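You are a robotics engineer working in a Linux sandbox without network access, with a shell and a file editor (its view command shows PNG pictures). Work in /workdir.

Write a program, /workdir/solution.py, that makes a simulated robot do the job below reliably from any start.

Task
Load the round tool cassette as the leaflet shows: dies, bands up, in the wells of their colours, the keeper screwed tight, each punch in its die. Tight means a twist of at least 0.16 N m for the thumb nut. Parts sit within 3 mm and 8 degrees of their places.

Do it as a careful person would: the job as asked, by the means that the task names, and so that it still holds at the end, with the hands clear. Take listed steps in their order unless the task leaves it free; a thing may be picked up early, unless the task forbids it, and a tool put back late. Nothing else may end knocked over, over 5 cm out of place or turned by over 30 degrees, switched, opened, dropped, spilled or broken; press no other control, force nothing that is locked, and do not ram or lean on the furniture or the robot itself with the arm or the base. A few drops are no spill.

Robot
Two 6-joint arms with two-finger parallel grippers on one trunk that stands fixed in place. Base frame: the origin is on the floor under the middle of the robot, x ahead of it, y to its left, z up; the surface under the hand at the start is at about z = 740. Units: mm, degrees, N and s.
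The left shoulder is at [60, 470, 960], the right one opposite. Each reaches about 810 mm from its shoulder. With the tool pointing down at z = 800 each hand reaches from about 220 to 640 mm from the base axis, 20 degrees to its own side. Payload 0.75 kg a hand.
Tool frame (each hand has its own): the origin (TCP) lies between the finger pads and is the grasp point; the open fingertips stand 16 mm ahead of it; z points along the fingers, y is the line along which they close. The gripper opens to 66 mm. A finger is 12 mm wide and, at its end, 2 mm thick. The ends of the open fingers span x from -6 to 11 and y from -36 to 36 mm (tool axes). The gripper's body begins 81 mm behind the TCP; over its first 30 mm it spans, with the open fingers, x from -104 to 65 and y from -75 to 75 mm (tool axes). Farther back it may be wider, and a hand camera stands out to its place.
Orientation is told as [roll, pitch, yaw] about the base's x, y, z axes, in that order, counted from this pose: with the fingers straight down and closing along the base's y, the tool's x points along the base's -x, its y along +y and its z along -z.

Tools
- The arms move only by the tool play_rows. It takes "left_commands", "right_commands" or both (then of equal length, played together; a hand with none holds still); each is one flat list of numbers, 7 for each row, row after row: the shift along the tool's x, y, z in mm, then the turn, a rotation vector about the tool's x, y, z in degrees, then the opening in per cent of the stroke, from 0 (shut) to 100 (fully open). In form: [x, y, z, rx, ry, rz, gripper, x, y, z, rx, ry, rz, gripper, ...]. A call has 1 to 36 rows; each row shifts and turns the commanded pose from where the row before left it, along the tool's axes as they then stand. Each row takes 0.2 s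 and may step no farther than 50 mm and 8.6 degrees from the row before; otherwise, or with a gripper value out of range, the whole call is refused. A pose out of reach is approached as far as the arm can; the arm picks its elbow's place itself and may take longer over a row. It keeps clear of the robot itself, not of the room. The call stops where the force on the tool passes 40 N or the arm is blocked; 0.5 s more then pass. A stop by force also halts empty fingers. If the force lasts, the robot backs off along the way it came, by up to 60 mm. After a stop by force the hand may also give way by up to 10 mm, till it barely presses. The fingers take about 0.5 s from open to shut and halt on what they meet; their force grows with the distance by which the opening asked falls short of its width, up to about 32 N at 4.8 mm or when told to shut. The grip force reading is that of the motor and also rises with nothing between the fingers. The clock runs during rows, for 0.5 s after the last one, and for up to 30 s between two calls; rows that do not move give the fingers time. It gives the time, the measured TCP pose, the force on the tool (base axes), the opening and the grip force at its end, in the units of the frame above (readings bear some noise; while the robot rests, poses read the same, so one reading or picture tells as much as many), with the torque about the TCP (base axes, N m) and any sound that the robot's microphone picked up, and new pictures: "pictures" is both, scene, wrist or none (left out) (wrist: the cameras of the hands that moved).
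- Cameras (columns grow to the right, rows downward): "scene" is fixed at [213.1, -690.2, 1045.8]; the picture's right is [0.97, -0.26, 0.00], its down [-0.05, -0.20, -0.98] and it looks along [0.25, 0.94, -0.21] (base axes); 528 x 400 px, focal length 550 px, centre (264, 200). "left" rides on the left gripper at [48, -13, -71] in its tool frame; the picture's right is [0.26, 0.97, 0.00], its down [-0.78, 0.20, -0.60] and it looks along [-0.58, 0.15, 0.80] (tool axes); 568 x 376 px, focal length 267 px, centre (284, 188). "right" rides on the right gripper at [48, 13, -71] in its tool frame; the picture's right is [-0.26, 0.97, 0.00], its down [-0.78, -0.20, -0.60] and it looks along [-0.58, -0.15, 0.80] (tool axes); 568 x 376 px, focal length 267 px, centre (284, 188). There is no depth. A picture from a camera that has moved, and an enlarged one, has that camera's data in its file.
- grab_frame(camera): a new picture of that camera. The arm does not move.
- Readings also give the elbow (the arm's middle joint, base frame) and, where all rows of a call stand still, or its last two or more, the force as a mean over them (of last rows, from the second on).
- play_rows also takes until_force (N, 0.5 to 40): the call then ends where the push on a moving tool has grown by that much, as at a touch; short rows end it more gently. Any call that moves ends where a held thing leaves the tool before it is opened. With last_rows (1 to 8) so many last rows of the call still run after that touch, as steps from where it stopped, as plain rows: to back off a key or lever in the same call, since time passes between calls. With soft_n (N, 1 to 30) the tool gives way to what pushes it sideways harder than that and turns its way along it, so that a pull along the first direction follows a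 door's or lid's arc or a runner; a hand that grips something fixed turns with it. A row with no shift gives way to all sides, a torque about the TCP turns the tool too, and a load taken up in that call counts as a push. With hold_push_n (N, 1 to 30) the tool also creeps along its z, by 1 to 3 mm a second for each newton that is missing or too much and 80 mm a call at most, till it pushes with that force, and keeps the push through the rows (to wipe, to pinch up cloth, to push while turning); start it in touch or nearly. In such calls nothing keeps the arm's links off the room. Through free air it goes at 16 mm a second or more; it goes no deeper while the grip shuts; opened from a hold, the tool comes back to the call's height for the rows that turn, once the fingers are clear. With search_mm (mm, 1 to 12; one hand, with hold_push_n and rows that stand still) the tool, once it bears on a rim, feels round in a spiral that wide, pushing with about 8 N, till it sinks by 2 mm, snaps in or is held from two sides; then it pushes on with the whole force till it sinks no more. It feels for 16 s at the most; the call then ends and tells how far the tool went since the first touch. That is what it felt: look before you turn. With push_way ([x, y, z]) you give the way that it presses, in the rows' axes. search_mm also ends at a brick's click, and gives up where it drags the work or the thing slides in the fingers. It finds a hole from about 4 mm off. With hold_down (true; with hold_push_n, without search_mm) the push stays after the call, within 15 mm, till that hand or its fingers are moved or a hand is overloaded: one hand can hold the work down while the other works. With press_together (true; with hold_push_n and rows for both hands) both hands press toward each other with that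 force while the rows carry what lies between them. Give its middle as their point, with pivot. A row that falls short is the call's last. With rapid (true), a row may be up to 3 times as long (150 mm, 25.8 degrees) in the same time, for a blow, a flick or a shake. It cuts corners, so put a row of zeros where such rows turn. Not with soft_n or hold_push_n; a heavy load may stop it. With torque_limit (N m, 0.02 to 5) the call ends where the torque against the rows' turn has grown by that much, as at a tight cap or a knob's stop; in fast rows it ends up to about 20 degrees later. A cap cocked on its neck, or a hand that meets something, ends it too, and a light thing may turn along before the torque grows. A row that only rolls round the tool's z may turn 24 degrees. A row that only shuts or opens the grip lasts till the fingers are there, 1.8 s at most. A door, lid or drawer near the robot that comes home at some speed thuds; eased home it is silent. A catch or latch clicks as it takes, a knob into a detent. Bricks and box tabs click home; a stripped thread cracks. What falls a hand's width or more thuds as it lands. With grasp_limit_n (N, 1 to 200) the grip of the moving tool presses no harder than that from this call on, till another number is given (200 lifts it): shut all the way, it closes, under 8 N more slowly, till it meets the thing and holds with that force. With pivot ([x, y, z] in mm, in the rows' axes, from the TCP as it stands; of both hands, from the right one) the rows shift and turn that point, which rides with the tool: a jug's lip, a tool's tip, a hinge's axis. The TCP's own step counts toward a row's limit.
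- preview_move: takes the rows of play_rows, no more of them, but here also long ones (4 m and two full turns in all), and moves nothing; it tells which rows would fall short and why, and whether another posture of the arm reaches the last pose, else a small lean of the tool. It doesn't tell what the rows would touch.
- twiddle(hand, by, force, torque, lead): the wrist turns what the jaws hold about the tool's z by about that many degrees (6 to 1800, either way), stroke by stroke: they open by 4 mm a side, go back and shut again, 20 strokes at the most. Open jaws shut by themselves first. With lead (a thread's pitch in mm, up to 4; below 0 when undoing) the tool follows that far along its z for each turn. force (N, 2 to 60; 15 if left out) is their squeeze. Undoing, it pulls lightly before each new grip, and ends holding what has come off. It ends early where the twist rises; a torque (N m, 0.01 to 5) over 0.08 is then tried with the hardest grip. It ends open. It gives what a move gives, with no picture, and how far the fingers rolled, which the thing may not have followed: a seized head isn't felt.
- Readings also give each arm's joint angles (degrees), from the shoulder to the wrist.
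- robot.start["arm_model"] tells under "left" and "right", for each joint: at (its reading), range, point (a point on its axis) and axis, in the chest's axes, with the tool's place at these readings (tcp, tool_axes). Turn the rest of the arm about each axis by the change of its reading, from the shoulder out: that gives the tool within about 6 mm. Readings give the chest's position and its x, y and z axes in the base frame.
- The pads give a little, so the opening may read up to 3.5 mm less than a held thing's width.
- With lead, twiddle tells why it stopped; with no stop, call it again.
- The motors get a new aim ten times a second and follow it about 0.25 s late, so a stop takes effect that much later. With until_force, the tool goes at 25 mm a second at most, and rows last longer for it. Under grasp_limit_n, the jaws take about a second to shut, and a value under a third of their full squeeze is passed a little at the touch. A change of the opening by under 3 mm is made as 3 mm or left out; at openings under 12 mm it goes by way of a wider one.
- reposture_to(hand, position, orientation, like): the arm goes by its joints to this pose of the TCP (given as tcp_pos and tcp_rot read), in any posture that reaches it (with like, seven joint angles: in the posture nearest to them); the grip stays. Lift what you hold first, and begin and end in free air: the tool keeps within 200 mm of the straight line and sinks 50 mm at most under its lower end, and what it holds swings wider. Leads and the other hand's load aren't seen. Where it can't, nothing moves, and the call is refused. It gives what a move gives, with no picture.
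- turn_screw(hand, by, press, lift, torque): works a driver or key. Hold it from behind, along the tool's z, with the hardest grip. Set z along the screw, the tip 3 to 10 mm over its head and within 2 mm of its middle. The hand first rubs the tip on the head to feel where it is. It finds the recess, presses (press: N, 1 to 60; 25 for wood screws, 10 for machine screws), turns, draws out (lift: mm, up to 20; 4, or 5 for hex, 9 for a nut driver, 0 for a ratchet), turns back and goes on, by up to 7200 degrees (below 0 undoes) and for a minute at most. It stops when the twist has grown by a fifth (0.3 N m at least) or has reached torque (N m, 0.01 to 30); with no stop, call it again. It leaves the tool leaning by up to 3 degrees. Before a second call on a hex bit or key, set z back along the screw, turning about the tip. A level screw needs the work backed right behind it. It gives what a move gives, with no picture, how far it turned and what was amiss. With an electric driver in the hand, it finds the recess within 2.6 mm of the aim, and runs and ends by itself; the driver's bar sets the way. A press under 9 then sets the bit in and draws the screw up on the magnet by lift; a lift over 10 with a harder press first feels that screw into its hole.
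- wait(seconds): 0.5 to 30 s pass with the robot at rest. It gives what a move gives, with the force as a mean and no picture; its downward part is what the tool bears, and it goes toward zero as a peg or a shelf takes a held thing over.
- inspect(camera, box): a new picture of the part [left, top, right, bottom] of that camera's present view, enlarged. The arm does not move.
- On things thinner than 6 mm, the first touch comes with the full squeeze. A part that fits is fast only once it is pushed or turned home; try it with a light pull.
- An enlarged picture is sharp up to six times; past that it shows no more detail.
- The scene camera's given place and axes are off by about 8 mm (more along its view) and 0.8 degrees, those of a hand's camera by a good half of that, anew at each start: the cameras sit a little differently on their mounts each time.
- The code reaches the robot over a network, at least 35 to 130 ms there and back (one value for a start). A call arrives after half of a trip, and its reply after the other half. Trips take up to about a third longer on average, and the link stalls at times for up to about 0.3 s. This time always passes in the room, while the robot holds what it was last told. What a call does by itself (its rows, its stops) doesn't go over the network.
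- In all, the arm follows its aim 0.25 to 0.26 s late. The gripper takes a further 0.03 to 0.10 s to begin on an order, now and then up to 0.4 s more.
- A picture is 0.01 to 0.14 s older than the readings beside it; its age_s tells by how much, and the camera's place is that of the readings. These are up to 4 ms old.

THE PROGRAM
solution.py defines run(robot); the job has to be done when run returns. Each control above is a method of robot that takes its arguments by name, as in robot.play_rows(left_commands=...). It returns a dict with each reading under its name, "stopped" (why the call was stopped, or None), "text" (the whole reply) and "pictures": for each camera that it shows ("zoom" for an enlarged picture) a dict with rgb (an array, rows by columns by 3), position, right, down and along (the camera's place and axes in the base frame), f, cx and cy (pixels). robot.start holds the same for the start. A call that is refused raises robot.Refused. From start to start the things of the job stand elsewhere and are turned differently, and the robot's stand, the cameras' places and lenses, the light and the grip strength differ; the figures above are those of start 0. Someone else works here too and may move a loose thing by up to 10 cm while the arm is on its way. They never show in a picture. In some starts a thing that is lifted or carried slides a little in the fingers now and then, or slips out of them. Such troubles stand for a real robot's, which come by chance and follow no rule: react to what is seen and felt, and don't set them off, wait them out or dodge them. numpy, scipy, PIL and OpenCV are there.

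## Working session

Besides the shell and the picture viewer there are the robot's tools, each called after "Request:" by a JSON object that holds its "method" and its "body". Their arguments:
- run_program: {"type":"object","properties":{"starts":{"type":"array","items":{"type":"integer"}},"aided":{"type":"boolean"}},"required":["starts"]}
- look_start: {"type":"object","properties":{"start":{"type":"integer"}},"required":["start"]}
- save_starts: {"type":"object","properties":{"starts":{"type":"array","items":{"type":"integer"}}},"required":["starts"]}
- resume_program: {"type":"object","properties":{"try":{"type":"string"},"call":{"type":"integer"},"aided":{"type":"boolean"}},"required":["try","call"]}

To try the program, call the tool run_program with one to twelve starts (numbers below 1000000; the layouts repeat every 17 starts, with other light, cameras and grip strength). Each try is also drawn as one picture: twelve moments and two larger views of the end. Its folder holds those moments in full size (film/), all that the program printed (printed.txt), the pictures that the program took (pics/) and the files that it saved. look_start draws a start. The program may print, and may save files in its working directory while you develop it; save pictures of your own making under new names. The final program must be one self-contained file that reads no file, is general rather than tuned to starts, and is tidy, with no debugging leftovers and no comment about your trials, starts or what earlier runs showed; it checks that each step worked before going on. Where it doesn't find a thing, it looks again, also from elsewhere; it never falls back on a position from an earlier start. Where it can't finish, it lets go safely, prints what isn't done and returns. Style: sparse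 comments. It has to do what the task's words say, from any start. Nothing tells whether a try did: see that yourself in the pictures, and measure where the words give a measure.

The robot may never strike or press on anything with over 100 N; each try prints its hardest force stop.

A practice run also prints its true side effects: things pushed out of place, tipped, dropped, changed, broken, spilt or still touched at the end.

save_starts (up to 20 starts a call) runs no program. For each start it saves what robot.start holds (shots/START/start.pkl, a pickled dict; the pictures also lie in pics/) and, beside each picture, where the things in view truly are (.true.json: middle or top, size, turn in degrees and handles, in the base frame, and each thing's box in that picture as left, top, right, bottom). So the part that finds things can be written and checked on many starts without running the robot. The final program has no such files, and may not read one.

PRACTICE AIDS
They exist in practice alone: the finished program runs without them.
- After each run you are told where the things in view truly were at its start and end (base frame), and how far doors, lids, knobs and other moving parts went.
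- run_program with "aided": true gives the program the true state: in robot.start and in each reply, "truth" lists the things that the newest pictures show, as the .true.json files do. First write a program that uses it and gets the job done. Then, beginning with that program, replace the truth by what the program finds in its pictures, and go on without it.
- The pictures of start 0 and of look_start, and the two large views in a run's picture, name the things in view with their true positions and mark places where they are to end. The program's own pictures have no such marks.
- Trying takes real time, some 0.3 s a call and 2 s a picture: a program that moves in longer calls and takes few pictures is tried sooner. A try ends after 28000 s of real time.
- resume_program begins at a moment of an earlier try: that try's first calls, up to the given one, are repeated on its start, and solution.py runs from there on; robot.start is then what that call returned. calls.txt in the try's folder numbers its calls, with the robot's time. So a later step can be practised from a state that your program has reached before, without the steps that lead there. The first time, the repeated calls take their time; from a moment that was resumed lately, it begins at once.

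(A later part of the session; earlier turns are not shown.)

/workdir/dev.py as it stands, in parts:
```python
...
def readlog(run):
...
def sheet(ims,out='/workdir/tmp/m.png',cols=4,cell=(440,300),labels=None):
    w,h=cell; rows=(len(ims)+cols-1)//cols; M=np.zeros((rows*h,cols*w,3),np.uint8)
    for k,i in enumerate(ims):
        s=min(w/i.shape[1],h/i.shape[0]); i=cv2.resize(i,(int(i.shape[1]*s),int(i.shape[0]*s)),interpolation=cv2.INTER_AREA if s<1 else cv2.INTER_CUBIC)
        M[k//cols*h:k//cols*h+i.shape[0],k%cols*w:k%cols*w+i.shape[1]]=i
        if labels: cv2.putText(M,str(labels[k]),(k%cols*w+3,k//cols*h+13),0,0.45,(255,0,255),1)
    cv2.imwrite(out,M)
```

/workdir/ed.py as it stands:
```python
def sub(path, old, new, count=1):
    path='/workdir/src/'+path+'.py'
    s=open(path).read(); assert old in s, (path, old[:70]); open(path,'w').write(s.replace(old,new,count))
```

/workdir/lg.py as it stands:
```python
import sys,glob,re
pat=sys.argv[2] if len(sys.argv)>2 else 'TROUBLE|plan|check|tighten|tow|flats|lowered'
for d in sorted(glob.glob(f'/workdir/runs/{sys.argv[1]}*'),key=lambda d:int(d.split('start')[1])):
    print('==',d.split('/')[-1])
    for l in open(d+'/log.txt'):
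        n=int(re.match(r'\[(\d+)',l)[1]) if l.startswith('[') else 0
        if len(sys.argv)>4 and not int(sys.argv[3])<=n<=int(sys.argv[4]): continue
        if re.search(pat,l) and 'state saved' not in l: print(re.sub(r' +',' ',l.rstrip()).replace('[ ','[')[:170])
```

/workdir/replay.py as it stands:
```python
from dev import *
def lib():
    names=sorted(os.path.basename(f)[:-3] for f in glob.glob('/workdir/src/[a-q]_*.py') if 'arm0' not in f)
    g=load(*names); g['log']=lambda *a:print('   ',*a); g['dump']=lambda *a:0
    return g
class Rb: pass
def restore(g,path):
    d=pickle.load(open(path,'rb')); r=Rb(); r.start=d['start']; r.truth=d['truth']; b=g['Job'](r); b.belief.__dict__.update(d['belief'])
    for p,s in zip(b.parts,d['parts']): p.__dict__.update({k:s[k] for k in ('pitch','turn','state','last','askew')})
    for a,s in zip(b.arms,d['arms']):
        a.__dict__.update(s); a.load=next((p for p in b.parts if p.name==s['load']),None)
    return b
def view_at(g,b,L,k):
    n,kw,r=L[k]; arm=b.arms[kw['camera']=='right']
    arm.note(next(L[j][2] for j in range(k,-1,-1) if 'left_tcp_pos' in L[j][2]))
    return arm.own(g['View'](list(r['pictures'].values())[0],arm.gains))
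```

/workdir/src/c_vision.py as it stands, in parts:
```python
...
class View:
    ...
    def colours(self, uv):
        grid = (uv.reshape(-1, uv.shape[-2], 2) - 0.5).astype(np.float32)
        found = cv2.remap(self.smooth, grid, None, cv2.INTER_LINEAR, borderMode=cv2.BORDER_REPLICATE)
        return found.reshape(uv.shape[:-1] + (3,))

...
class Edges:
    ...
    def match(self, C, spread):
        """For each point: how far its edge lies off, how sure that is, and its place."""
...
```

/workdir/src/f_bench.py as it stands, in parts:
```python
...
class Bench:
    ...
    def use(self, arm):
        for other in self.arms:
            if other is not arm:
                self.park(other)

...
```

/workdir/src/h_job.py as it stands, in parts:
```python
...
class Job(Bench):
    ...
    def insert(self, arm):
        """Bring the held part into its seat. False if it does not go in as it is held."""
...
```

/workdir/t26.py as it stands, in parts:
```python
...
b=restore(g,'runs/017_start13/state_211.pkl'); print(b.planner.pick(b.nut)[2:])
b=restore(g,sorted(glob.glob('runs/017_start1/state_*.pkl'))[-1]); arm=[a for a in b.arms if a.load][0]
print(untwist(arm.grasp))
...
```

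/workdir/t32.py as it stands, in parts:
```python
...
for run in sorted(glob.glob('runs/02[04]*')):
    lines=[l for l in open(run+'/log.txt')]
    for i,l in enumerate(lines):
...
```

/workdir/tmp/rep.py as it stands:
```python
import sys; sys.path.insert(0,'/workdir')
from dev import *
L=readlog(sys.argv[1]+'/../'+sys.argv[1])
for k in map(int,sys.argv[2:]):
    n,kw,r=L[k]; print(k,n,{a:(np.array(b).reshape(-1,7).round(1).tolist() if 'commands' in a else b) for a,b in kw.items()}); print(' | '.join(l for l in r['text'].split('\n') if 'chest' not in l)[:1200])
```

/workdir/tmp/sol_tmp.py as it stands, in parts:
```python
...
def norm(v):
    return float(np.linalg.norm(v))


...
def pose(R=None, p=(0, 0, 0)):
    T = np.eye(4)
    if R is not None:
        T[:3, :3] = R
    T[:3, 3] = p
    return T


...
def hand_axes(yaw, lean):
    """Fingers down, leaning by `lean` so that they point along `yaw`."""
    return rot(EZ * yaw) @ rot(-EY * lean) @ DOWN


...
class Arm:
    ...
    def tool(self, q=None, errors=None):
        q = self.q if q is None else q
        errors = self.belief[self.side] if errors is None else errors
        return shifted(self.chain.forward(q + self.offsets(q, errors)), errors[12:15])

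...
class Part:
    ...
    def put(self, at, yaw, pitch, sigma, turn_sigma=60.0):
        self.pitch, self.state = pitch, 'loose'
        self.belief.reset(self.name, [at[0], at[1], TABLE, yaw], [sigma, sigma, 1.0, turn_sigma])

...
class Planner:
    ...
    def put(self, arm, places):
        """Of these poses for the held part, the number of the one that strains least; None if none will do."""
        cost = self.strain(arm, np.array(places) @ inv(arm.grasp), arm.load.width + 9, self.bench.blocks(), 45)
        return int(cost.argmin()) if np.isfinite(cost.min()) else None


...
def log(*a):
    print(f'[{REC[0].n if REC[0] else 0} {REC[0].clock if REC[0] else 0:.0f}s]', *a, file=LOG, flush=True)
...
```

```bash
cd /workdir && python3 tmp/rep.py 025_start31 89 90 91 94 | cut -c1-1500; python3 lg.py 025_start22 'travel|TROUBLE|plan|held|hover|lowered|fit base|TRUTH (base|keeper)' 196 232
```

```text
89 play_rows {'left_commands': [[-23.7, 0.5, 6.8, 0.3, 0.8, -0.3, 0.0], [-35.4, -6.5, 10.1, 0.0, -0.0, -0.8, 0.0], [-33.5, -10.7, 12.8, 0.0, -0.0, -0.8, 0.0], [-31.0, -14.3, 15.2, 0.0, -0.0, -0.8, 0.0], [-28.1, -17.5, 17.4, 0.0, -0.0, -0.7, 0.0], [-24.9, -20.0, 19.2, 0.0, -0.0, -0.7, 0.0], [-21.6, -22.1, 20.9, 0.0, 0.0, -0.7, 0.0], [-18.2, -23.7, 22.3, 0.0, 0.0, -0.7, 0.0], [-14.7, -24.8, 23.6, 0.0, 0.0, -0.6, 0.0], [-11.2, -25.5, 24.7, 0.0, 0.0, -0.6, 0.0], [-7.8, -25.8, 25.6, 0.0, 0.0, -0.6, 0.0], [-4.5, -25.7, 26.5, 0.0, 0.0, -0.6, 0.0], [-1.1, -15.2, 16.2, 0.0, 0.0, -0.4, 0.0], [-0.1, -5.0, 5.5, 0.0, 0.0, -0.1, 0.0], [0.0, 0.0, 0.0, 0.0, 0.0, 0.0, 0.0], [0.0, 0.0, 0.0, 0.0, 0.0, 0.0, 0.0]]}
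clock: 103.1 | left_tcp_pos: [422.8, 155.1, 864.7] | left_tcp_rot: [1.8, 0.0, -17.5] | left_force: [-12.1, 10.9, 0.2] | left_torque: [0.14, 0.25, -0.02] | left_finger_gap: 33.3 | left_finger_force: 30.0 | left_joint angles: [41.6, 31.6, 0.0, 81.9, -1.7, 67.2, 24.8] | left_elbow: [214.9, 332.0, 1183.9] | left hand out of reach, approached as far as the arm can: row 13 (row 13: the arm would meet the other arm; short by 21.0 mm and 0.0 degrees) | right_tcp_pos: [396.8, 18.8, 908.4] | right_tcp_rot: [-1.6, -9.2, 55.5] | right_force: [-9.6, -14.1, -0.8] | right_torque: [-0.19, 0.17, 0.01] | right_finger_gap: 66.0 | right_finger_force: 0.0 | right_joint angles: [56.0, 47.7, 0.0, 44.6, -1.7, 78.5, 0.7] | right_elbow: [207.0, -253.0, 1118.0] | left joints allow a turn about the tool's z of: [200.0, -150.0]
90 wait {'seconds': 1.0}
clock: 104.7 | left_tcp_pos: [423.1, 154.6, 864.9] | left_tcp_rot: [1.7, -0.1, -17.5] | left_force: [-10.8, 10.9, 0.1] | left_mean force: [-11.7, 10.99, 0.01] | left_torque: [0.17, 0.22, -0.03] | left_finger_gap: 33.3 | left_finger_force: 30.4 | left_joint angles: [41.7, 31.6, 0.0, 81.8, -1.7, 67.2, 24.8] | left_elbow: [214.9, 332.0, 1183.9] | right_tcp_pos: [396.9, 19.0, 908.3] | right_tcp_rot: [-1.6, -9.2, 55.5] | right_force: [-8.2, -12.5, -0.6] | right_mean force: [-8.69, -13.4, -0.02] | right_torque: [-0.22, 0.16, 0.02] | right_finger_gap: 66.0 | right_finger_force: 0.0 | right_joint angles: [56.0, 47.8, 0.0, 44.5, -1.7, 78.5, 0.7] | right_elbow: [206.9, -253.1, 1117.0]
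91 play_rows {'left_commands': [[-3.5, -0.8, -22.8, 0.6, -1.4, -0.1, 0.0], [-0.1, 0.3, -9.8, -0.0, -0.0, -0.0, 0.0], [-0.0, 0.3, -7.7, -0.0, -0.0, -0.0, 0.0], [-0.0, 0.2, -5.0, -0.0, -0.0, -0.0, 0.0], [-0.0, 0.1, -1.7, -0.0, -0.0, -0.0, 0.0], [-0.1, 0.5, -17.5, -0.0, -0.0, -0.1, 0.0], [-0.1, 0.3, -12.8, -0.0, -0.0, -0.1, 0.0], [-0.0, 0.1, -4.7, -0.0, -0.0, -0.0, 0.0], [0.0, 0.0, 0.0, 0.0, 0.0, 0.0, 0.0]]}
clock: 105.6 | left_tcp_pos: [423.7, 154.0, 865.4] | left_tcp_rot: [1.7, -0.2, -17.5] | left_force: [-13.1, 12.0, -1.9] | left_torque: [-0.12, -0.07, 0.01] | left_finger_gap: 33.3 | left_finger_force: 29.7 | left_joint angles: [41.7, 31.7, 0.0, 81.7, -1.7, 67.2, 24.8] | left_elbow: [216.2, 331.8, 1184.0] | left hand out of reach, approached as far as the arm can: row 1 (row 1: the arm would meet the other arm; short by 21.0 mm and 1.0 degrees) | right_tcp_pos: [396.9, 19.1, 908.3] | right_tcp_rot: [-1.6, -9.3, 55.5] | right_force: [-8.7, -13.2, -0.6] | right_torque: [-0.17, 0.14, -0.01] | right_finger_gap: 66.0 | right_finger_force: 0.1 | right_joint angles: [56.0, 47.8, 0.0, 44.5, -1.7, 78.5, 0.7] | right_elbow: [206.9, -253.1, 1117.0] | left joints allow a turn about the tool's z of: [200.0, -150.0]
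94 play_rows {'left_commands': [[-2.0, -5.3, 13.2, 0.2, 0.4, -0.4, 0.0], [-1.8, -4.6, 9.1, 0.3, -0.1, -0.5, 0.0], [-0.5, -1.5, 3.1, 0.1, -0.0, -0.2, 0.0], [0.0, 0.0, 0.0, 0.0, 0.0, 0.0, 0.0], [0.0, 0.0, 0.0, 0.0, 0.0, 0.0, 0.0]]}
clock: 108.8 | left_tcp_pos: [423.9, 153.5, 865.8] | left_tcp_rot: [1.7, -0.2, -17.5] | left_force: [-10.5, 10.0, -1.0] | left_torque: [-0.2, -0.21, -0.04] | left_finger_gap: 33.3 | left_finger_force: 29.9 | left_joint angles: [41.7, 31.7, 0.0, 81.5, -1.7, 67.3, 24.8] | left_elbow: [216.1, 331.1, 1184.0] | left hand out of reach, approached as far as the arm can: row 1 (row 1: the arm would meet the other arm; short by 15.0 mm and 1.0 degrees) | right_tcp_pos: [397.0, 19.6, 908.1] | right_tcp_rot: [-1.6, -9.3, 55.6] | right_force: [-5.9, -9.5, 0.2] | right_torque: [-0.13, 0.08, 0.01] | right_finger_gap: 66.0 | right_finger_force: 0.2 | right_joint angles: [56.0, 47.9, 0.0, 44.4, -1.7, 78.5, 0.8] | right_elbow: [207.0, -252.2, 1117.0] | left joints allow a turn about the tool's z of: [0.0, -150.0]
== 025_start22
[196 272s] TRUTH keeper [305.0, -134.0, 748.0] 161.0 0 | believed loose 0 [301.61 -135.14 748.88] 41
[196 272s] TRUTH base [491.0, 58.0, 769.0] -91.0 0 | believed loose 0 [488.61 53.04 768.81] -91
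[196 272s] plan keeper left cost 4.4 lean 20 yaw -59 open 48.0 rest None
[196 272s] travel right [270. -440. 1090.] level 88 room 38.0 rows 13
[197 277s] travel left [285.68 -108.49 848.8 ] level 89 room 8.3 rows 20
[205 289s] held keeper 0.64 [0.09 -1.29 0.28 -0.41 -0. -0.07] gap 25.2
[205 289s] TRUTH keeper [301.0, -127.0, 785.0] 161.0 1 | believed held 0 [0. 0. 8.5] 0
[205 289s] TRUTH base [491.0, 58.0, 769.0] -91.0 0 | believed loose 0 [488.25 52.83 768.78] -91
[205 289s] travel left [572.88 98.18 843.34] level 121 room 3.0 rows 13
[207 292s] fit base 0 0.68 miss [1.99 -0.31 -0.15 0.2 0.01 0.18] surprise 2.0
[207 292s] travel left [487.95 52.6 835.26] level 95 room 3.0 rows 5
[209 295s] held keeper 0.6 [0.08 -0.35 -0.02 -0.18 0.13 0.05] gap 25.2
[210 297s] hover [-1.26 2.63 -5.11] [0.48 0.3 0.08]
[212 299s] hover [0.05 -0.13 -3.97] [0.15 0.31 -0.16]
[214 301s] hover [-1.2 0.45 -4.19] [0.35 0.37 -0.06]
[216 303s] hover [-1.03 0.6 -1.77] [-0.24 -0.11 -0.12]
[217 305s] lowered 6.0 [-0.05 -3.34 13.5 ] [6.2, -4.8, 10.8]
[218 309s] lowered 6.0 [0.09 -2.05 11.41] [14.0, -11.5, 0.4]
[219 314s] lowered 6.0 [0.13 -0.46 4.83] [19.2, -14.7, -5.4]
[220 315s] lowered -5.0 [0.42 -1.29 3.83] [-2.3, 3.3, 13.5]
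[221 319s] lowered -5.0 [0.19 -2.32 3.35] [13.5, -11.6, -0.4]
[222 324s] lowered -5.0 [-0.02 -4.05 2.66] [14.4, -12.7, -0.2]
[224 325s] held keeper 0.63 [0.46 3.4 -2.19 0.35 0.38 -1.92] gap 25.2
[224 325s] travel left [570.29 101.7 845.49] level 98 room 3.0 rows 5
[226 328s] fit base 0 0.69 miss [-0.21 -0.37 -0.12 0.16 0.11 0.01] surprise 1.3
[226 328s] travel left [488.87 49.68 837.46] level 98 room 3.0 rows 5
[227 330s] TROUBLE left hand: stopped in row 4 (left hand): the held thing left the tool; the commanded pose is now the measured one
[229 334s] TRUTH keeper [551.0, 101.0, 766.0] 149.0 22 | believed lost 0 [0. 0. 8.5] 0
[229 334s] TRUTH base [491.0, 57.0, 769.0] -91.0 0 | believed loose 0 [488.15 53.04 768.67] -91
[229 334s] travel left [459.18 94.8 918.15] level 0 room 86.7 rows 6
```

```bash
cd /workdir && cat > t36.py <<'E'
from dev import *
run=sys.argv[1]; L=readlog(run+'/../'+run); ims=[];lab=[]
for k in map(int,sys.argv[2:]):
    for v in (L[k][2].get('pictures') or {}).values(): ims.append(v['rgb'][...,::-1]); lab.append(k)
sheet(ims,cols=3,cell=(568,380),labels=lab)
E
grep -n "grab_frame" runs/025_start26/calls.txt | head -20 | cut -c1-80; python3 lg.py 025_start26 'confirm' 0 30
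```

```text
7:7 8.0 s grab_frame
17:17 13.1 s grab_frame
24:24 18.2 s grab_frame
31:31 27.2 s grab_frame
42:42 32.2 s grab_frame
49:49 36.1 s grab_frame
54:54 44.0 s grab_frame
56:56 45.8 s grab_frame
58:58 47.9 s grab_frame
61:61 54.0 s grab_frame
64:64 56.5 s grab_frame
66:66 58.4 s grab_frame
69:69 64.7 s grab_frame
72:72 67.3 s grab_frame
74:74 69.5 s grab_frame
77:77 77.5 s grab_frame
80:80 79.9 s grab_frame
82:82 81.9 s grab_frame
274:274 408.5 s grab_frame
276:276 410.9 s grab_frame
== 025_start26
[8 8s] confirm red die [(0.48, 0), (0.23, 90), (0.25, 90)] [524.86 130.97 740. 0. ]
[9 8s] confirm yellow die [(0.0, 90), (0.12, 90)] [479.57 131.51 740. 252. ]
[10 8s] confirm keeper [(0.22, 0), (0.2, 0)] [340.68 -13.14 740. 110. ]
[12 8s] confirm nut [(0.46, 90), (0.36, 90)] [479.49 144.22 740. 252. ]
[13 8s] confirm yellow punch [(0.39, 0), (0.3, 90), (0.3, 180)] [460.04 142.03 740. 0. ]
[14 8s] confirm yellow punch [(0.18, 0)] [537.45 130.86 740. 0. ]
[15 8s] confirm red punch [(0.63, 0), (0.33, 90), (0.25, 180)] [459.6 141.8 740. 0. ]
[18 13s] confirm red die [(0.68, 0), (0.1, 90), (0.0, 90)] [506.08 139.25 740. 0. ]
[19 13s] confirm yellow die [(0.66, 0), (0.11, 90), (0.31, 90), (0.15, 180)] [569.48 135.78 740. 29.64]
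[20 13s] confirm keeper [(0.14, 0), (0.16, 0)] [591.82 124.59 740. 70. ]
[21 13s] confirm nut [(0.26, 0), (0.28, 90), (0.39, 90), (0.37, 180)] [585.94 136.01 740. 180. ]
[22 13s] confirm yellow punch [(0.22, 0), (0.21, 90), (0.23, 90), (0.13, 180)] [529.68 143.72 740. 0. ]
[25 18s] confirm red die [(0.68, 0), (0.12, 90), (0.12, 90), (0.41, 180)] [506.69 139.56 740. 0. ]
[26 18s] confirm red die [(0.34, 90), (0.28, 90)] [606.19 -7.51 740. 216. ]
[27 18s] confirm yellow die [(0.62, 0), (0.41, 180)] [570.01 134.88 740. 29.6 ]
[28 18s] confirm nut [(0.63, 90), (0.51, 90)] [575.83 -36.97 740. 36. ]
```

```bash
cd /workdir && python3 lg.py 025_start10 'TROUBLE|plan|TRUTH nut|held nut|stroke|regrip|tighten|judge nut|lowered' 120 520 | cut -c1-140; python3 lg.py 025_start12 'TROUBLE|plan red die|TRUTH red die|tighten|rummage' | cut -c1-150
```

```text
== 025_start10
[126 144s] lowered 4.0 [-0.43 0.06 3.78] [-9.2, 7.4, 4.8]
[127 145s] lowered -0.5 [-0.11 0.32 0.64] [-13.1, 13.8, 7.7]
[131 149s] plan yellow die left cost 0.4 lean 0 yaw -61 open 56.0 rest None
[151 173s] lowered 4.0 [0.3 0.42 3.4 ] [0.0, 1.7, 3.7]
[152 174s] lowered -0.5 [0.28 0.32 -0.1 ] [-0.4, 0.6, 7.0]
[156 178s] plan blue die left cost 0.8 lean 10 yaw -52 open 56.0 rest None
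[172 197s] lowered 4.0 [0.1 0.76 4.36] [0.2, -1.1, 4.8]
[173 198s] lowered -0.5 [0.96 0.11 1.04] [-4.8, 6.3, 8.2]
[177 202s] plan keeper right cost 2.5 lean 0 yaw 44 open 48.0 rest (array([300., -30., 740.]), 0)
[194 227s] plan keeper left cost 0.0 lean 0 yaw -60 open 48.0 rest None
[211 254s] lowered 6.0 [-0.83 -0.33 6.2 ] [2.9, -2.3, 4.3]
[212 256s] lowered -5.0 [-0.78 -0.37 -0.1 ] [0.2, -1.6, 13.4]
[216 260s] plan nut right cost 3.0 lean 10 yaw 53 open 52.0 rest (array([270., 0., 740.]), 0)
[225 275s] held nut 0.81 [0.23 0.06 0.31 -0.29 0.23 0.04] gap 29.1
[227 278s] held nut 0.77 [0.05 -0.04 -0.06 -0.21 -0.15 0.04] gap 29.1
[233 286s] TRUTH nut [270.0, 2.0, 748.0] -71.0 0 | believed loose 0 [270.98 1.4 747.93] 0
[233 286s] plan nut left cost 0.0 lean 0 yaw -70 open 52.0 rest None
[242 302s] held nut 0.79 [0.72 -1.36 -0.23 -0.6 -0.87 0.05] gap 29.4
[242 302s] TRUTH nut [271.0, 3.0, 790.0] -71.0 0 | believed held 0 [0. 0. 8.] 0
[245 304s] held nut 0.79 [0.03 0.12 0.03 0.39 -0.15 -0.03] gap 29.4
[248 306s] held nut 0.79 [-0.03 0.07 0.03 0.16 0.09 -0.01] gap 29.4
[254 314s] lowered 2.0 [0.07 0.2 7.74] [-5.3, 6.9, 12.5]
[255 321s] stroke False 159 True 0.09 [0.1 -1.31 -3.72] 29.1
[259 326s] held nut 0.74 [-1.43 -1.39 2.86 -0.67 1.64 0.06] gap 40.3
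[259 326s] regrip [0.42 -1.58 0.53] [0.88 -0.62 7.59 -0.18 0.22 164.9 ] [0.3 -0.77 -0. ]
[267 349s] stroke False 159 True 0.1 [-0.33 0.28 -2.71] 29.1
[271 355s] held nut 0.65 [0.13 -1.14 1.08 -0.33 0.11 0.14] gap 40.0
[271 355s] regrip [-0.41 -0.54 -1.59] [0.85 -0.58 6.61 -0.73 0.11 164.08] [0.05 0.21 0. ]
[274 367s] stroke False 159 True 0.14 [0.21 -0.34 -2.6 ] 29.1
[278 372s] held nut 0.75 [0.62 -0.45 0.84 -0.23 -0.29 -0.03] gap 40.3
[278 372s] regrip [-1.37 -0.13 -2.3 ] [0.6 -0.65 5.41 -0.43 0.23 164.67] [0.53 0.31 0. ]
[283 387s] stroke False 159 True 0.03 [0.46 -0.58 -0.89] 29.1
[287 392s] held nut 0.74 [0.11 -0.54 -0.96 0.19 0.3 0.01] gap 40.3
[287 392s] regrip [-0.15 -0.47 -0.88] [0.24 -0.01 4.36 -0.69 -0.06 163.99] [-0.41 -0.05 0. ]
[289 403s] stroke False 159 True 0.02 [0.57 -0.1 -0.58] 29.1
[293 409s] held nut 0.74 [0.27 -0.29 -1.27 0.15 -0.02 -0.03] gap 40.0
[293 409s] regrip [-1. -0.29 0.18] [0.03 -0.05 3.45 -0.54 0.28 164.25] [-0.16 -0.1 0. ]
[295 421s] stroke False 159 True -0.03 [0.37 -0.32 -0.51] 29.4
[299 427s] held nut 0.76 [1.09 -0.51 -1.45 -0.11 -0.22 -0.01] gap 40.3
[299 427s] regrip [-1.79 0.3 1.41] [0.06 -0.07 1.89 -0.43 0.08 164.14] [-0. -0.04 -0. ]
[304 442s] stroke False 159 True 0.06 [-0.13 0.2 -1.4 ] 29.1
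[308 448s] held nut 0.76 [0.53 -0.83 -0.23 -0.36 0.04 -0.03] gap 40.0
[308 448s] regrip [-1.29 0.17 -0.55] [0.07 0.02 0.86 -0.51 -0.12 164.52] [0.21 -0.17 -0. ]
[310 456s] stroke True -80 False -0.18 [-0.17 0.3 -0.31] 29.1
[319 464s] tighten [0.16 0.16 0.21 0.22 0.21 0.34 0.23 0.26 0.24] 0.23407894375089797 -59.75408966633249 28.8 24.1
[323 468s] held nut 0.72 [-4.03 0.21 -0.28 0.57 0.38 -0.02] gap 39.8
[323 468s] regrip [0.13 -3.84 -0.3 ] [0.35 -0.12 0.71 -0.07 0.05 164.43] [-0.13 -0.87 0. ]
[328 482s] stroke True -48 False -0.08 [6.56 0.26 -2.29] 27.7
[337 491s] tighten [0.08 0.12 0.04 0.09 0.21 0.16 0.18 0.1 0.22] 0.13901542896022773 -27.24906745789228 24.6 24.1
[338 493s] TROUBLE left hand: stopped in row 5 (left hand): the held thing left the tool; the commanded pose is now the measured one
[342 498s] TRUTH nut [359.0, 133.0, 797.0] -53.0 0 | believed askew 0 [348.48 143.32 798. ] 176
[344 500s] judge nut [7.61 -12.8 2.96 -1.33 0.44 169.4 ] False
[344 500s] TROUBLE the nut has moved
[345 502s] TRUTH nut [359.0, 133.0, 797.0] -53.0 0 | believed askew 0 [357.94 132.32 800.25] -179
[345 502s] plan nut left cost 0.0 lean 1 yaw -49 open 52.0 rest None
[347 505s] judge nut [8.26 -13.58 0.04 -0.85 -0.58 169.33] False
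[349 507s] judge nut [8.87 -13.57 0.13 -1.03 0.08 169.27] False
[353 513s] TROUBLE left hand: stopped in row 7 (left hand): the held thing left the tool; the commanded pose is now the measured one
[355 517s] TRUTH nut [356.0, 136.0, 797.0] -54.0 0 | believed lost 0 [0. 0. 8.] 0
[358 518s] judge nut [5.62 -9.51 -0.14 -0.06 -0.58 -12.03] False
[358 518s] TRUTH nut [356.0, 136.0, 797.0] -54.0 0 | believed lost 0 [0. 0. 8.] 0
[428 606s] TRUTH nut [356.0, 136.0, 797.0] -54.0 0 | believed lost 0 [0. 0. 8.] 0
[432 614s] judge nut [5.78 -9.53 -0.18 0.09 -0.74 -11.46] False
[432 614s] TRUTH nut [356.0, 136.0, 797.0] -54.0 0 | believed askew 0 [355.54 135.12 797.11] 0
[432 614s] plan nut left cost 0.0 lean 0 yaw -50 open 52.0 rest None
[434 618s] judge nut [5.91 -9.3 0.05 0.21 -0.73 -11.49] False
[436 620s] judge nut [6.27 -9.22 0.08 -0.02 -0.67 -11.51] False
[441 627s] TROUBLE left hand: stopped in row 6 (left hand): the held thing left the tool; the commanded pose is now the measured one
[443 631s] TRUTH nut [353.0, 140.0, 797.0] -55.0 0 | believed lost 0 [0. 0. 8.] 0
[446 633s] judge nut [3.27 -5.11 -0.05 0.04 -0.71 -11.47] False
[446 633s] TRUTH nut [353.0, 140.0, 797.0] -55.0 0 | believed askew 0 [352.22 138.98 797.24] 0
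[446 633s] plan nut left cost 0.0 lean 0 yaw -50 open 52.0 rest None
[448 636s] judge nut [3.48 -4.56 -0.11 0.2 -0.45 -11.39] False
[450 638s] judge nut [3.89 -4.99 0.07 -0.23 -0.64 -11.1 ] False
[453 644s] TROUBLE left hand: stopped in row 7 (left hand): the held thing left the tool; the commanded pose is now the measured one
[455 648s] TRUTH nut [348.0, 144.0, 797.0] -56.0 0 | believed lost 0 [0. 0. 8.] 0
[458 649s] judge nut [-0.41 -0.32 -0.22 0.13 -0.64 -11.07] True
[458 649s] TRUTH nut [348.0, 144.0, 797.0] -56.0 0 | believed seated 0 [348.12 143.37 797.29] 11
[465 659s] stroke True 19 False -0.19 [-0.11 0.53 -0.39] 29.1
[474 668s] tighten [0.27 0.27 0.28 0.29 0.28 0.28 0.29 0.26 0.22] 0.2730457937576893 39.66017887602718 29.1 23.7
[478 672s] held nut 0.77 [-0.27 2.28 0.62 -0.34 0.94 0.01] gap 40.0
[478 672s] regrip [2.17 0.74 2.71] [0.64 -0.22 0.18 -0.39 -0.38 164.8 ] [-0.2 -0.74 -0. ]
[483 678s] stroke True -158 False -0.15 [0.13 -0.13 -0.11] 29.1
[492 687s] tighten [0.21 0.22 0.18 0.26 0.22 0.19 0.16 0.18 0.14] 0.19331012007261444 -137.47554536710845 29.1 23.9
[496 691s] judge nut [-0.1 -0.2 1.4 1.12 -0.82 6.16] True
[496 691s] TRUTH nut [349.0, 143.0, 797.0] -61.0 0 | believed seated 0 [348.28 143.8 797.3 ] 4
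[496 691s] plan yellow punch left cost 5.9 lean 30 yaw -32 open 40.0 rest None
[513 718s] lowered 8.0 [0.74 1.19 15.21] [5.2, -3.9, 16.1]
[514 722s] lowered 8.0 [1.36 2.71 15.29] [11.3, -9.8, 1.3]
[515 726s] lowered 8.0 [1.33 2.83 15.17] [11.5, -11.2, 3.0]
== 025_start12
[54 58s] TRUTH red die [481.0, 354.0, 753.0] 165.0 0 | believed loose 0 [487.75 341.71 753.05] 3
[54 58s] plan red die left cost 0.4 lean 10 yaw -17 open 56.0 rest None
[56 62s] plan red die left cost 0.5 lean 10 yaw -16 open 56.0 rest None
[64 71s] TRUTH red die [480.0, 353.0, 795.0] 165.0 1 | believed held 0 [0. 0. 13.] 0
[65 74s] TROUBLE left hand: stopped in row 8 (left hand): the held thing left the tool; the commanded pose is now the measured one
[67 78s] TRUTH red die [524.0, 246.0, 753.0] 136.0 0 | believed lost 0 [0. 0. 13.] 0
[70 80s] rummage red die 0.51 [513.43 126.09 787.54 97.75 123.37 9.2 ] 17.9 True
[75 88s] rummage red die 0.65 [518.06 122.36 771.76 144.75 -71.67 19.37] 2.2 True
[75 88s] TRUTH red die [524.0, 246.0, 753.0] 136.0 0 | believed askew 0 [519.05 117.59 759.7 ] -78
[75 88s] TROUBLE no hand can bring the red die to its place
[76 92s] TRUTH red die [524.0, 246.0, 753.0] 136.0 0 | believed askew 0 [519.05 117.59 759.7 ] -78
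[76 92s] TROUBLE no hand can bring the red die to its place
[77 96s] TRUTH red die [524.0, 246.0, 753.0] 136.0 0 | believed lost 0 [0. 0. 13.] 0
[80 98s] TRUTH red die [524.0, 246.0, 753.0] 136.0 0 | believed loose 0 [522.12 238.06 752.98] 8
[80 98s] plan red die left cost 0.5 lean 10 yaw -52 open 56.0 rest None
[88 108s] TRUTH red die [524.0, 249.0, 794.0] 136.0 0 | believed held 0 [0. 0. 13.] 0
[104 128s] TRUTH red die [525.0, 124.0, 759.0] 122.0 0 | believed seated 0 [520.28 117.18 759.16] -6
[175 218s] TROUBLE the keeper is not where it was
[295 454s] tighten [0.22 0.22 0.22 0.27 0.19 0.2 0.17 0.24 0.16] 0.20795149391246434 -64.4060392485521 29.2 29.2
[310 469s] tighten [0.21 0.18 0.2 0.21 0.28 0.29 0.31 0.29 0.26] 0.25168265297279635 -137.89242548990495 29.2 29.4
[344 514s] TROUBLE left hand: stopped in row 5 (left hand): the held thing left the tool; the commanded pose is now the measured one
```

```bash
cd /workdir && python3 lg.py 025_start10 'fit base|flats|hover|lowered|held yellow p|TRUTH (base|yellow punch|yellow die)|judge' 496 545 | cut -c1-140; python3 lg.py 025 'lowered' | awk '/==/{print; next} {gsub(/[\[\],]/," "); if ($7-$4>4.5 && $4>0 && $4!=2) print}' | cut -c1-80
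```

```text
== 025_start10
[496 691s] fit base 0 0.7 miss [-1.74 -0.29 0.36 -0.01 0.8 1.65] surprise 2.8
[496 691s] judge nut [-0.1 -0.2 1.4 1.12 -0.82 6.16] True
[496 691s] TRUTH base [349.0, 143.0, 769.0] -16.0 0 | believed loose 0 [348.28 143.8 769.3 ] -16
[504 705s] held yellow punch 0.63 [0.44 0.31 0.23 -0.18 -0.61 -0.01] gap 17.1
[504 705s] TRUTH yellow punch [632.0, 136.0, 808.0] 156.0 1 | believed held 0 [0. 0. 31.] 0
[504 705s] TRUTH base [349.0, 143.0, 769.0] -16.0 0 | believed loose 0 [347.87 144.2 769.34] -15
[505 705s] flats 0.72 [-0.58 0.13 0.37 -0. 0. 9.57]
[507 711s] fit base 0 0.71 miss [0.09 2.28 -1.09 -0.18 0.41 -0.12] surprise 3.0
[508 711s] held yellow punch 0.64 [-1.44 0.92 -0.21 0.15 0.23 0.05] gap 17.1
[510 714s] fit base 0 0.8 miss [-1.51 -0.4 -0.71 -0.23 0.45 -5.29] surprise 4.6
[511 714s] held yellow punch 0.69 [-0.07 0.19 -0. -0.04 -0.06 0.01] gap 17.1
[512 716s] hover [0.58 -0.31 0.15] [-0.23 0.01 -0.05]
[513 718s] lowered 8.0 [0.74 1.19 15.21] [5.2, -3.9, 16.1]
[514 722s] lowered 8.0 [1.36 2.71 15.29] [11.3, -9.8, 1.3]
[515 726s] lowered 8.0 [1.33 2.83 15.17] [11.5, -11.2, 3.0]
[517 728s] held yellow punch 0.7 [0.06 -0.69 0.67 -1.1 -0.52 -0.02] gap 17.1
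[518 728s] flats 0.8 [-0.25 0.03 0.67 -0. 0. -0.28]
[520 730s] fit base 0 0.73 miss [0.92 0.18 0.03 -0.16 0.04 6.17] surprise 3.4
[521 730s] held yellow punch 0.63 [0.27 -0.29 -0.14 -0.21 -0.11 -0.04] gap 17.1
[523 733s] fit base 0 0.78 miss [-0.59 -0.43 0.25 -0.21 0.29 0.83] surprise 3.1
[524 733s] held yellow punch 0.67 [0.06 0.25 -0.03 0.24 0.08 0.05] gap 17.1
[525 735s] hover [0.19 0.94 -0.67] [0.19 -0. 0.2 ]
[527 737s] hover [-1.26 0.01 -0.15] [-0.01 0.06 -0.11]
[529 740s] hover [-1.07 0.08 1.17] [0.32 0.23 -0.12]
[531 742s] hover [0.24 -0.27 -1.05] [0.08 0.08 0.04]
[532 744s] lowered 8.0 [0.26 0.4 9.38] [4.2, -3.3, 3.9]
[533 745s] lowered -5.0 [0. 0.47 -0.57] [4.0, -2.4, 9.8]
[537 749s] fit base 0 0.7 miss [0.59 0.16 0.24 -0.07 -0.09 -0.2 ] surprise 1.5
[537 749s] judge yellow punch [0.58 -0.27 0.29 -0.58 -0.84 -1.02] True
[537 749s] TRUTH yellow punch [317.0, 136.0, 787.0] 12.0 0 | believed seated 0 [316.89 133.69 787.35] -137
[537 749s] TRUTH base [349.0, 143.0, 769.0] -16.0 0 | believed loose 0 [348.87 141.84 769.35] -16
[545 762s] TRUTH base [349.0, 143.0, 769.0] -16.0 0 | believed loose 0 [348.79 142.14 769.31] -16
== 025_start2
 144 156s  lowered 4.0  0.74 -0.41 10.16   3.9  -2.9  12.0 
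 145 160s  lowered 4.0  0.72 -0.48 10.26   9.8  -11.7  -0.4 
== 025_start10
 55 58s  lowered 4.0  0.1 0.37 10.32   -1.5  2.7  14.1 
 77 84s  lowered 4.0  0.51 0.35 10.42   -1.6  0.4  14.1 
 101 112s  lowered 4.0  0.47 0.07 10.24   -1.4  2.2  14.8 
 102 116s  lowered 4.0  0.35 0.04 9.42   3.6  -5.3  -2.3 
 513 718s  lowered 8.0  0.74 1.19 15.21   5.2  -3.9  16.1 
 514 722s  lowered 8.0  1.36 2.71 15.29   11.3  -9.8  1.3 
 515 726s  lowered 8.0  1.33 2.83 15.17   11.5  -11.2  3.0 
== 025_start11
 76 85s  lowered 4.0  2.05 -0.68 11.34   -8.1  9.2  10.8 
 77 89s  lowered 4.0  3.16 -1.72 11.96   10.0  -12.7  -0.9 
 78 93s  lowered 4.0  4.58 -1.31 11.97   15.0  -17.0  -1.7 
 117 135s  lowered 4.0  0.04 -0.69 10.86   1.2  -1.8  12.7 
 118 139s  lowered 4.0  0.06 -0.78 10.98   12.6  -11.5  0.8 
 170 205s  lowered 6.0  -0.19 -0.51 11.23   -4.7  1.3  11.9 
== 025_start12
 98 118s  lowered 4.0  0.3 -0.43 10.66   4.1  -0.2  10.6 
 212 276s  lowered 6.0  0.25 -1.16 11.49   1.6  -0.5  11.8 
== 025_start15
 115 128s  lowered 4.0  1.73 2.77 11.51   -10.5  -17.4  10.2 
 144 168s  lowered 4.0  0.45 -0.35 10.82   1.8  0.0  12.8 
 145 172s  lowered 4.0  0.58 -0.48 10.56   6.4  -12.3  1.0 
 168 208s  lowered 6.0  2.4 0.17 13.45   -13.1  -19.3  5.6 
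 169 212s  lowered 6.0  2.02 -1.68 13.18   -14.6  -23.1  4.1 
 170 216s  lowered 6.0  2.58 -1.73 12.97   1.9  1.8  8.6 
 180 228s  lowered 6.0  1.15 -0.52 12.22   -8.5  -11.8  6.8 
 181 233s  lowered 6.0  0.99 0.77 10.99   -9.4  -12.6  5.5 
== 025_start16
 294 429s  lowered 8.0  1.53 3.17 15.88   -1.7  -5.6  8.1 
 320 466s  lowered 8.0  1.45 0.56 14.42   2.7  6.8  7.6 
== 025_start20
== 025_start22
 77 92s  lowered 4.0  -1.82 -1.14 11.21   -20.5  20.3  6.8 
 105 127s  lowered 4.0  1.55 -5.09 11.55   -10.7  11.8  6.2 
 106 131s  lowered 4.0  1.45 -2.91 11.52   13.0  -14.1  -4.0 
 107 136s  lowered 4.0  1.03 -2.62 11.53   8.9  -9.4  -5.4 
 174 242s  lowered 4.0  1.27 2.47 11.79   -10.6  -12.9  9.3 
 217 305s  lowered 6.0  -0.05 -3.34 13.5    6.2  -4.8  10.8 
 218 309s  lowered 6.0  0.09 -2.05 11.41   14.0  -11.5  0.4 
== 025_start25
 178 202s  lowered 6.0  0.18 -1.17 11.45   -6.4  -11.3  7.4 
== 025_start26
 150 166s  lowered 4.0  0.45 -0.83 11.33   -1.9  0.1  11.5 
 151 170s  lowered 4.0  0.33 -1.52 11.13   6.0  -15.9  -3.2 
 178 210s  lowered 6.0  1.93 0.32 11.71   1.4  1.9  9.0 
== 025_start30
 80 88s  lowered 4.0  -0.07 -2.48 11.38   -2.8  2.8  8.0 
 81 92s  lowered 4.0  1.75 -3.47 12.06   18.6  -19.2  -3.5 
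 129 158s  lowered 4.0  0.13 1.45 10.63   6.1  -4.3  11.7 
 130 163s  lowered 4.0  0.28 1.98 11.12   18.2  -12.6  0.8 
 182 242s  lowered 6.0  -0.53 -0.89 10.77   4.9  -4.1  9.7 
 328 515s  lowered 8.0  1.22 2.57 14.52   -4.7  -6.1  5.7 
== 025_start31
```

```bash
cd /workdir && python3 - <<'E'
from dev import *
fs=[glob.glob(f'runs/025_start10/fit_{k}_*')[0] for k in (507,510,520,523)]
sheet([cv2.imread(f) for f in fs],cols=2,cell=(800,540),labels=[f[-11:] for f in fs])
E
```

```text
(no output)
```

View /workdir/tmp/m.png

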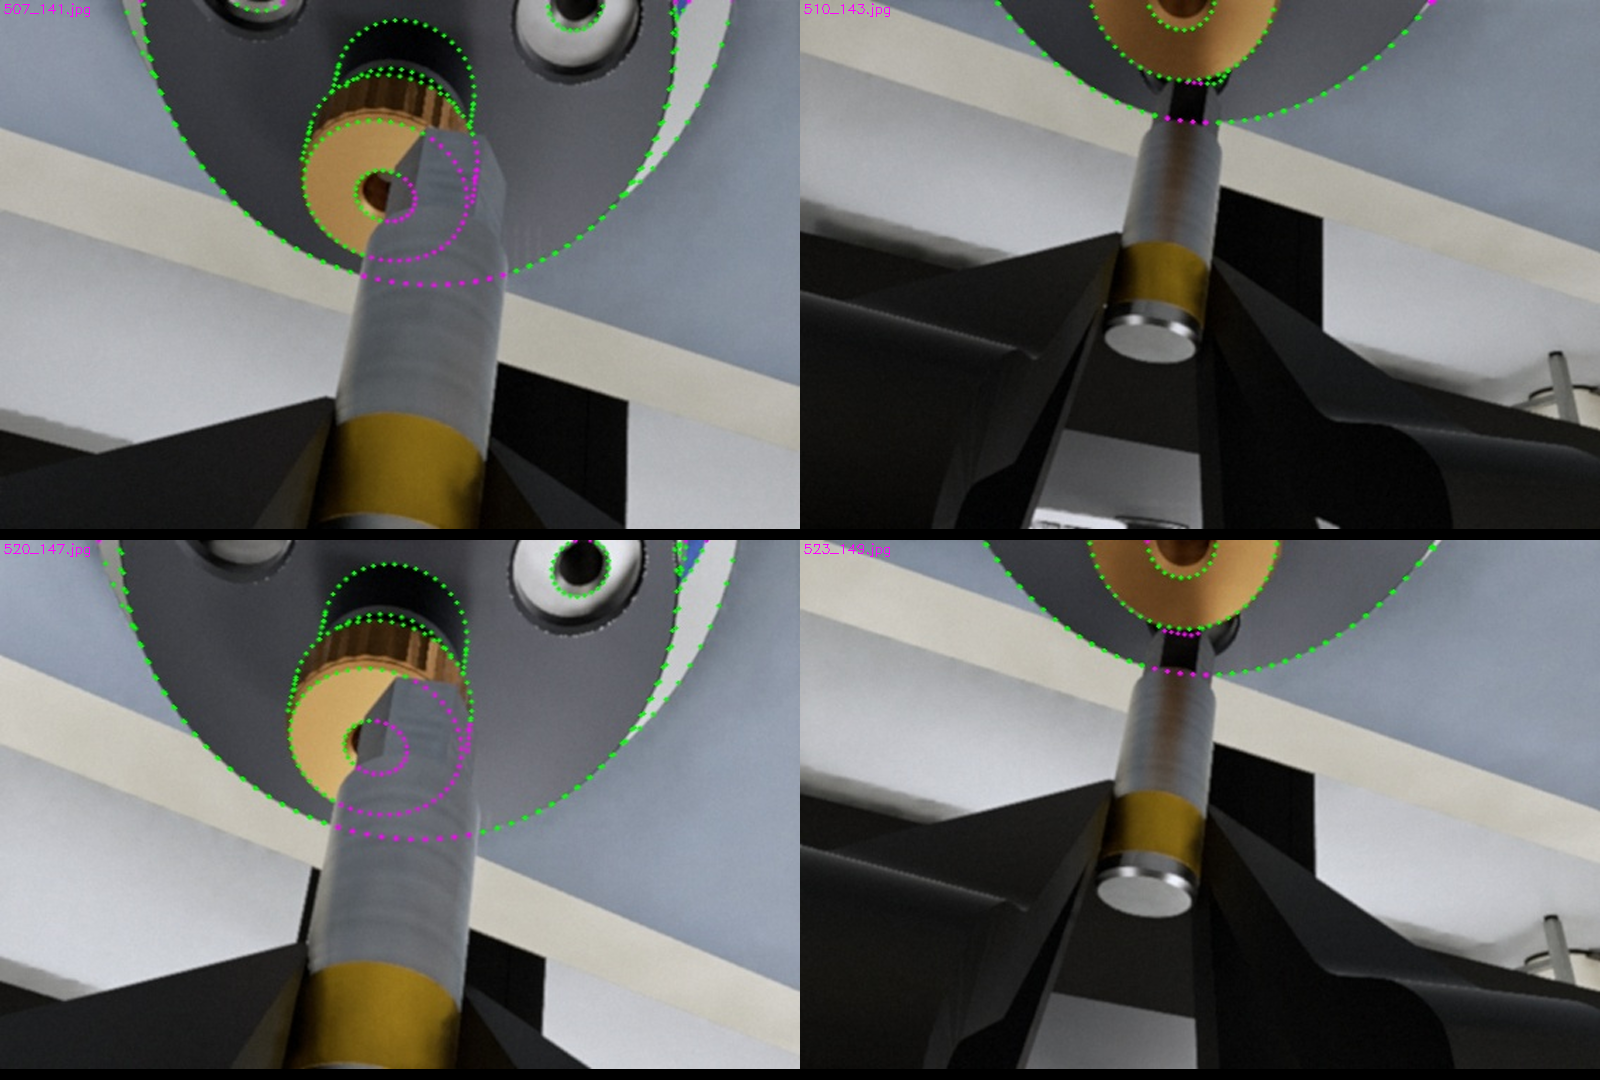

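```bash
cd /workdir && cp -r src tmp/src_025 && cat > /tmp/e4.py <<'E'
import sys; sys.path.insert(0,'/workdir')
from ed import sub
# 1 the other hand is parked before each travel
sub('f_bench','''    def use(self, arm):
        for other in self.arms:
            if other is not arm:
                self.park(other)

    def park(self, arm):
        home = pose(hand_axes(-25 * arm.sign, 0), (270, 440 * arm.sign, 1090))
        if norm((arm.tool() - home)[:3, 3]) > 50:
            self.travel(arm, home)

    def travel(self, arm, goal):
        """Rise clear''','''    def park(self, arm):
        home = pose(hand_axes(-25 * arm.sign, 0), (270, 440 * arm.sign, 1090))
        if norm((arm.tool() - home)[:3, 3]) > 50:
            self.fly(arm, home)

    def travel(self, arm, goal):
        self.park(next(other for other in self.arms if other is not arm))
        self.fly(arm, goal)

    def fly(self, arm, goal):
        """Rise clear''')
sub('g_find',"                self.bench.use(arm)\n","")
sub('h_job',"        self.use(arm)\n","")
# 2 colours
sub('c_vision','''class View:
''','''def has_colour(rgb, colour):
    r, g, b = np.moveaxis(rgb, -1, 0)
    warm = np.minimum(np.minimum(r, 1.7 * g), 3.2 * g - 0.6 * r)
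    a, c, least = {'red': (r, g, 0.22), 'yellow': (np.minimum(r, 1.15 * g), b, 0.3), 'blue': (b, r, 0.2),
                   'brass': (warm, b, 0.18), 'wood': (warm, b, 0.1)}[colour]
    return (a - c) / (np.abs(a) + c + 25) > least


class View:
''')
sub('c_vision','''        r, g, b = np.moveaxis(self.smooth, -1, 0)
        a, c, least = {'red': (r, g, 0.22), 'yellow': (np.minimum(r, 1.15 * g), b, 0.3), 'blue': (b, r, 0.2),
                       'brass': (np.minimum(r, 1.7 * g), b, 0.18), 'wood': (np.minimum(r, 1.7 * g), b, 0.1)}[colour]
        mask = cv2.morphologyEx(np.uint8((a - c) / (a + c + 25) > least), cv2.MORPH_CLOSE, np.ones((3, 3)))
''','''        mask = cv2.morphologyEx(np.uint8(has_colour(self.smooth, colour)), cv2.MORPH_CLOSE, np.ones((3, 3)))
''')
sub('g_find','''        sure = edges.match(C, max(1.0, 0.2 * view.f / C[2, 3]))[1][edges.tinted]
        log('distinct', part.name, round(sure.sum(), 1), len(sure))
        return sure.sum() > 0.3 * len(sure) + 2
''','''        within = edges.uv + 0.9 * view.f / C[2, 3] * edges.normal
        shows = has_colour(view.colours(within), part.colour or 'brass')[edges.tinted]
        log('distinct', part.name, shows.sum(), len(shows))
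        return shows.sum() > 0.3 * len(shows) + 2
''')
# 9
sub('f_bench',"turned[2] > score + 0.02 else","turned[2] > score + (0.02 if doubt > 3 else 0.06) else")
E
python3 /tmp/e4.py; cat > t34.py <<'E'
from replay import *
import re, collections
g=lib(); g['log']=lambda *a:0
res=collections.defaultdict(list); mats=[]
for run in sorted(glob.glob('runs/02[45]*')):
    lines=[l for l in open(run+'/log.txt')]; L=None
    states=sorted(glob.glob(run+'/state_*.pkl'))
    for i,l in enumerate(lines):
        m=re.match(r'\[(\d+) \d+s\] confirm (nut|\w+ die|\w+ punch) (\[.*\)\]) \[(.*)\]',l)
        if not m: continue
        fits=eval(m[3]); sc,pitch=max(fits,key=lambda f:f[0]-0.1*(f[1]!=0))
        if sc-0.1*(pitch!=0)<0.48: continue
        k=int(m[1]); place=np.array(m[4].split(),float)
        if L is None: L=readlog(os.path.basename(run)+'/../'+os.path.basename(run))
        b=restore(g,next(s for s in states if int(s[-7:-4])>=k)); part=next(p for p in b.parts if p.name==m[2])
        for p in b.parts: p.state='lost'
        v=view_at(g,b,L,k); v.arm.load=None
        part.put(place,place[3],pitch,20,10); C,info,score=b.match(v,part,12)
        e=g["Edges"](v,part.shape,C,5)
        if not len(e.X) or score<0.48: continue
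        shows=g['has_colour'](v.colours(e.uv+0.9*v.f/C[2,3]*e.normal),part.colour or 'brass')[e.tinted]
        t=next((x for j in range(k,min(k+200,len(L))) for x in L[j][2].get('truth') or () if all(w in x['name'] for w in m[2].split()) and 'stand' not in x['name']),None)
        ok=t is not None and np.linalg.norm((np.array(t['centre'])-part.middle)[:2])<25
        res[m[2],bool(ok)].append((round(float(shows.mean()),2),len(shows),round(score,2),run[7:],k,pitch))
for k,v in sorted(res.items()): v.sort(); print(k,len(v),v[:3] if k[1] else v[::-1][:4])
E
python3 t34.py 2>&1 | tail -20
```

```text
('blue die', False) 1 [(0.81, 74, 0.58, '5_start10', 11, 0)]
('blue die', True) 30 [(0.49, 72, 0.5, '5_start31', 70, 0), (0.51, 68, 0.69, '5_start22', 136, 0), (0.53, 68, 0.7, '5_start22', 150, 0)]
('blue punch', True) 20 [(0.41, 49, 0.6, '4_start7', 34, 0), (0.44, 48, 0.6, '5_start2', 42, 0), (0.56, 50, 0.61, '5_start20', 39, 0)]
('nut', False) 4 [(0.9, 31, 0.8, '5_start10', 14, 0), (0.0, 26, 0.62, '5_start26', 28, 90), (0.0, 22, 0.64, '4_start9', 33, 90), (0.0, 17, 0.71, '4_start0', 17, 90)]
('nut', True) 25 [(0.53, 40, 0.81, '5_start25', 43, 0), (0.56, 39, 0.83, '4_start8', 44, 0), (0.62, 40, 0.83, '4_start1', 32, 0)]
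('red die', True) 31 [(0.54, 28, 0.71, '5_start26', 25, 0), (0.56, 70, 0.75, '4_start7', 38, 0), (0.59, 70, 0.71, '5_start22', 54, 0)]
('red punch', False) 1 [(0.04, 50, 0.64, '5_start26', 15, 0)]
('red punch', True) 24 [(0.42, 33, 0.64, '5_start16', 33, 0), (0.48, 48, 0.62, '5_start12', 349, 0), (0.67, 48, 0.57, '4_start1', 29, 0)]
('yellow die', False) 1 [(0.78, 72, 0.66, '5_start10', 10, 0)]
('yellow die', True) 22 [(0.62, 71, 0.73, '4_start4', 10, 0), (0.63, 71, 0.72, '4_start1', 27, 0), (0.63, 71, 0.77, '4_start6', 9, 0)]
('yellow punch', True) 19 [(0.44, 50, 0.69, '5_start2', 46, 0), (0.6, 50, 0.69, '4_start5', 55, 90), (0.65, 48, 0.69, '4_start4', 34, 0)]
```

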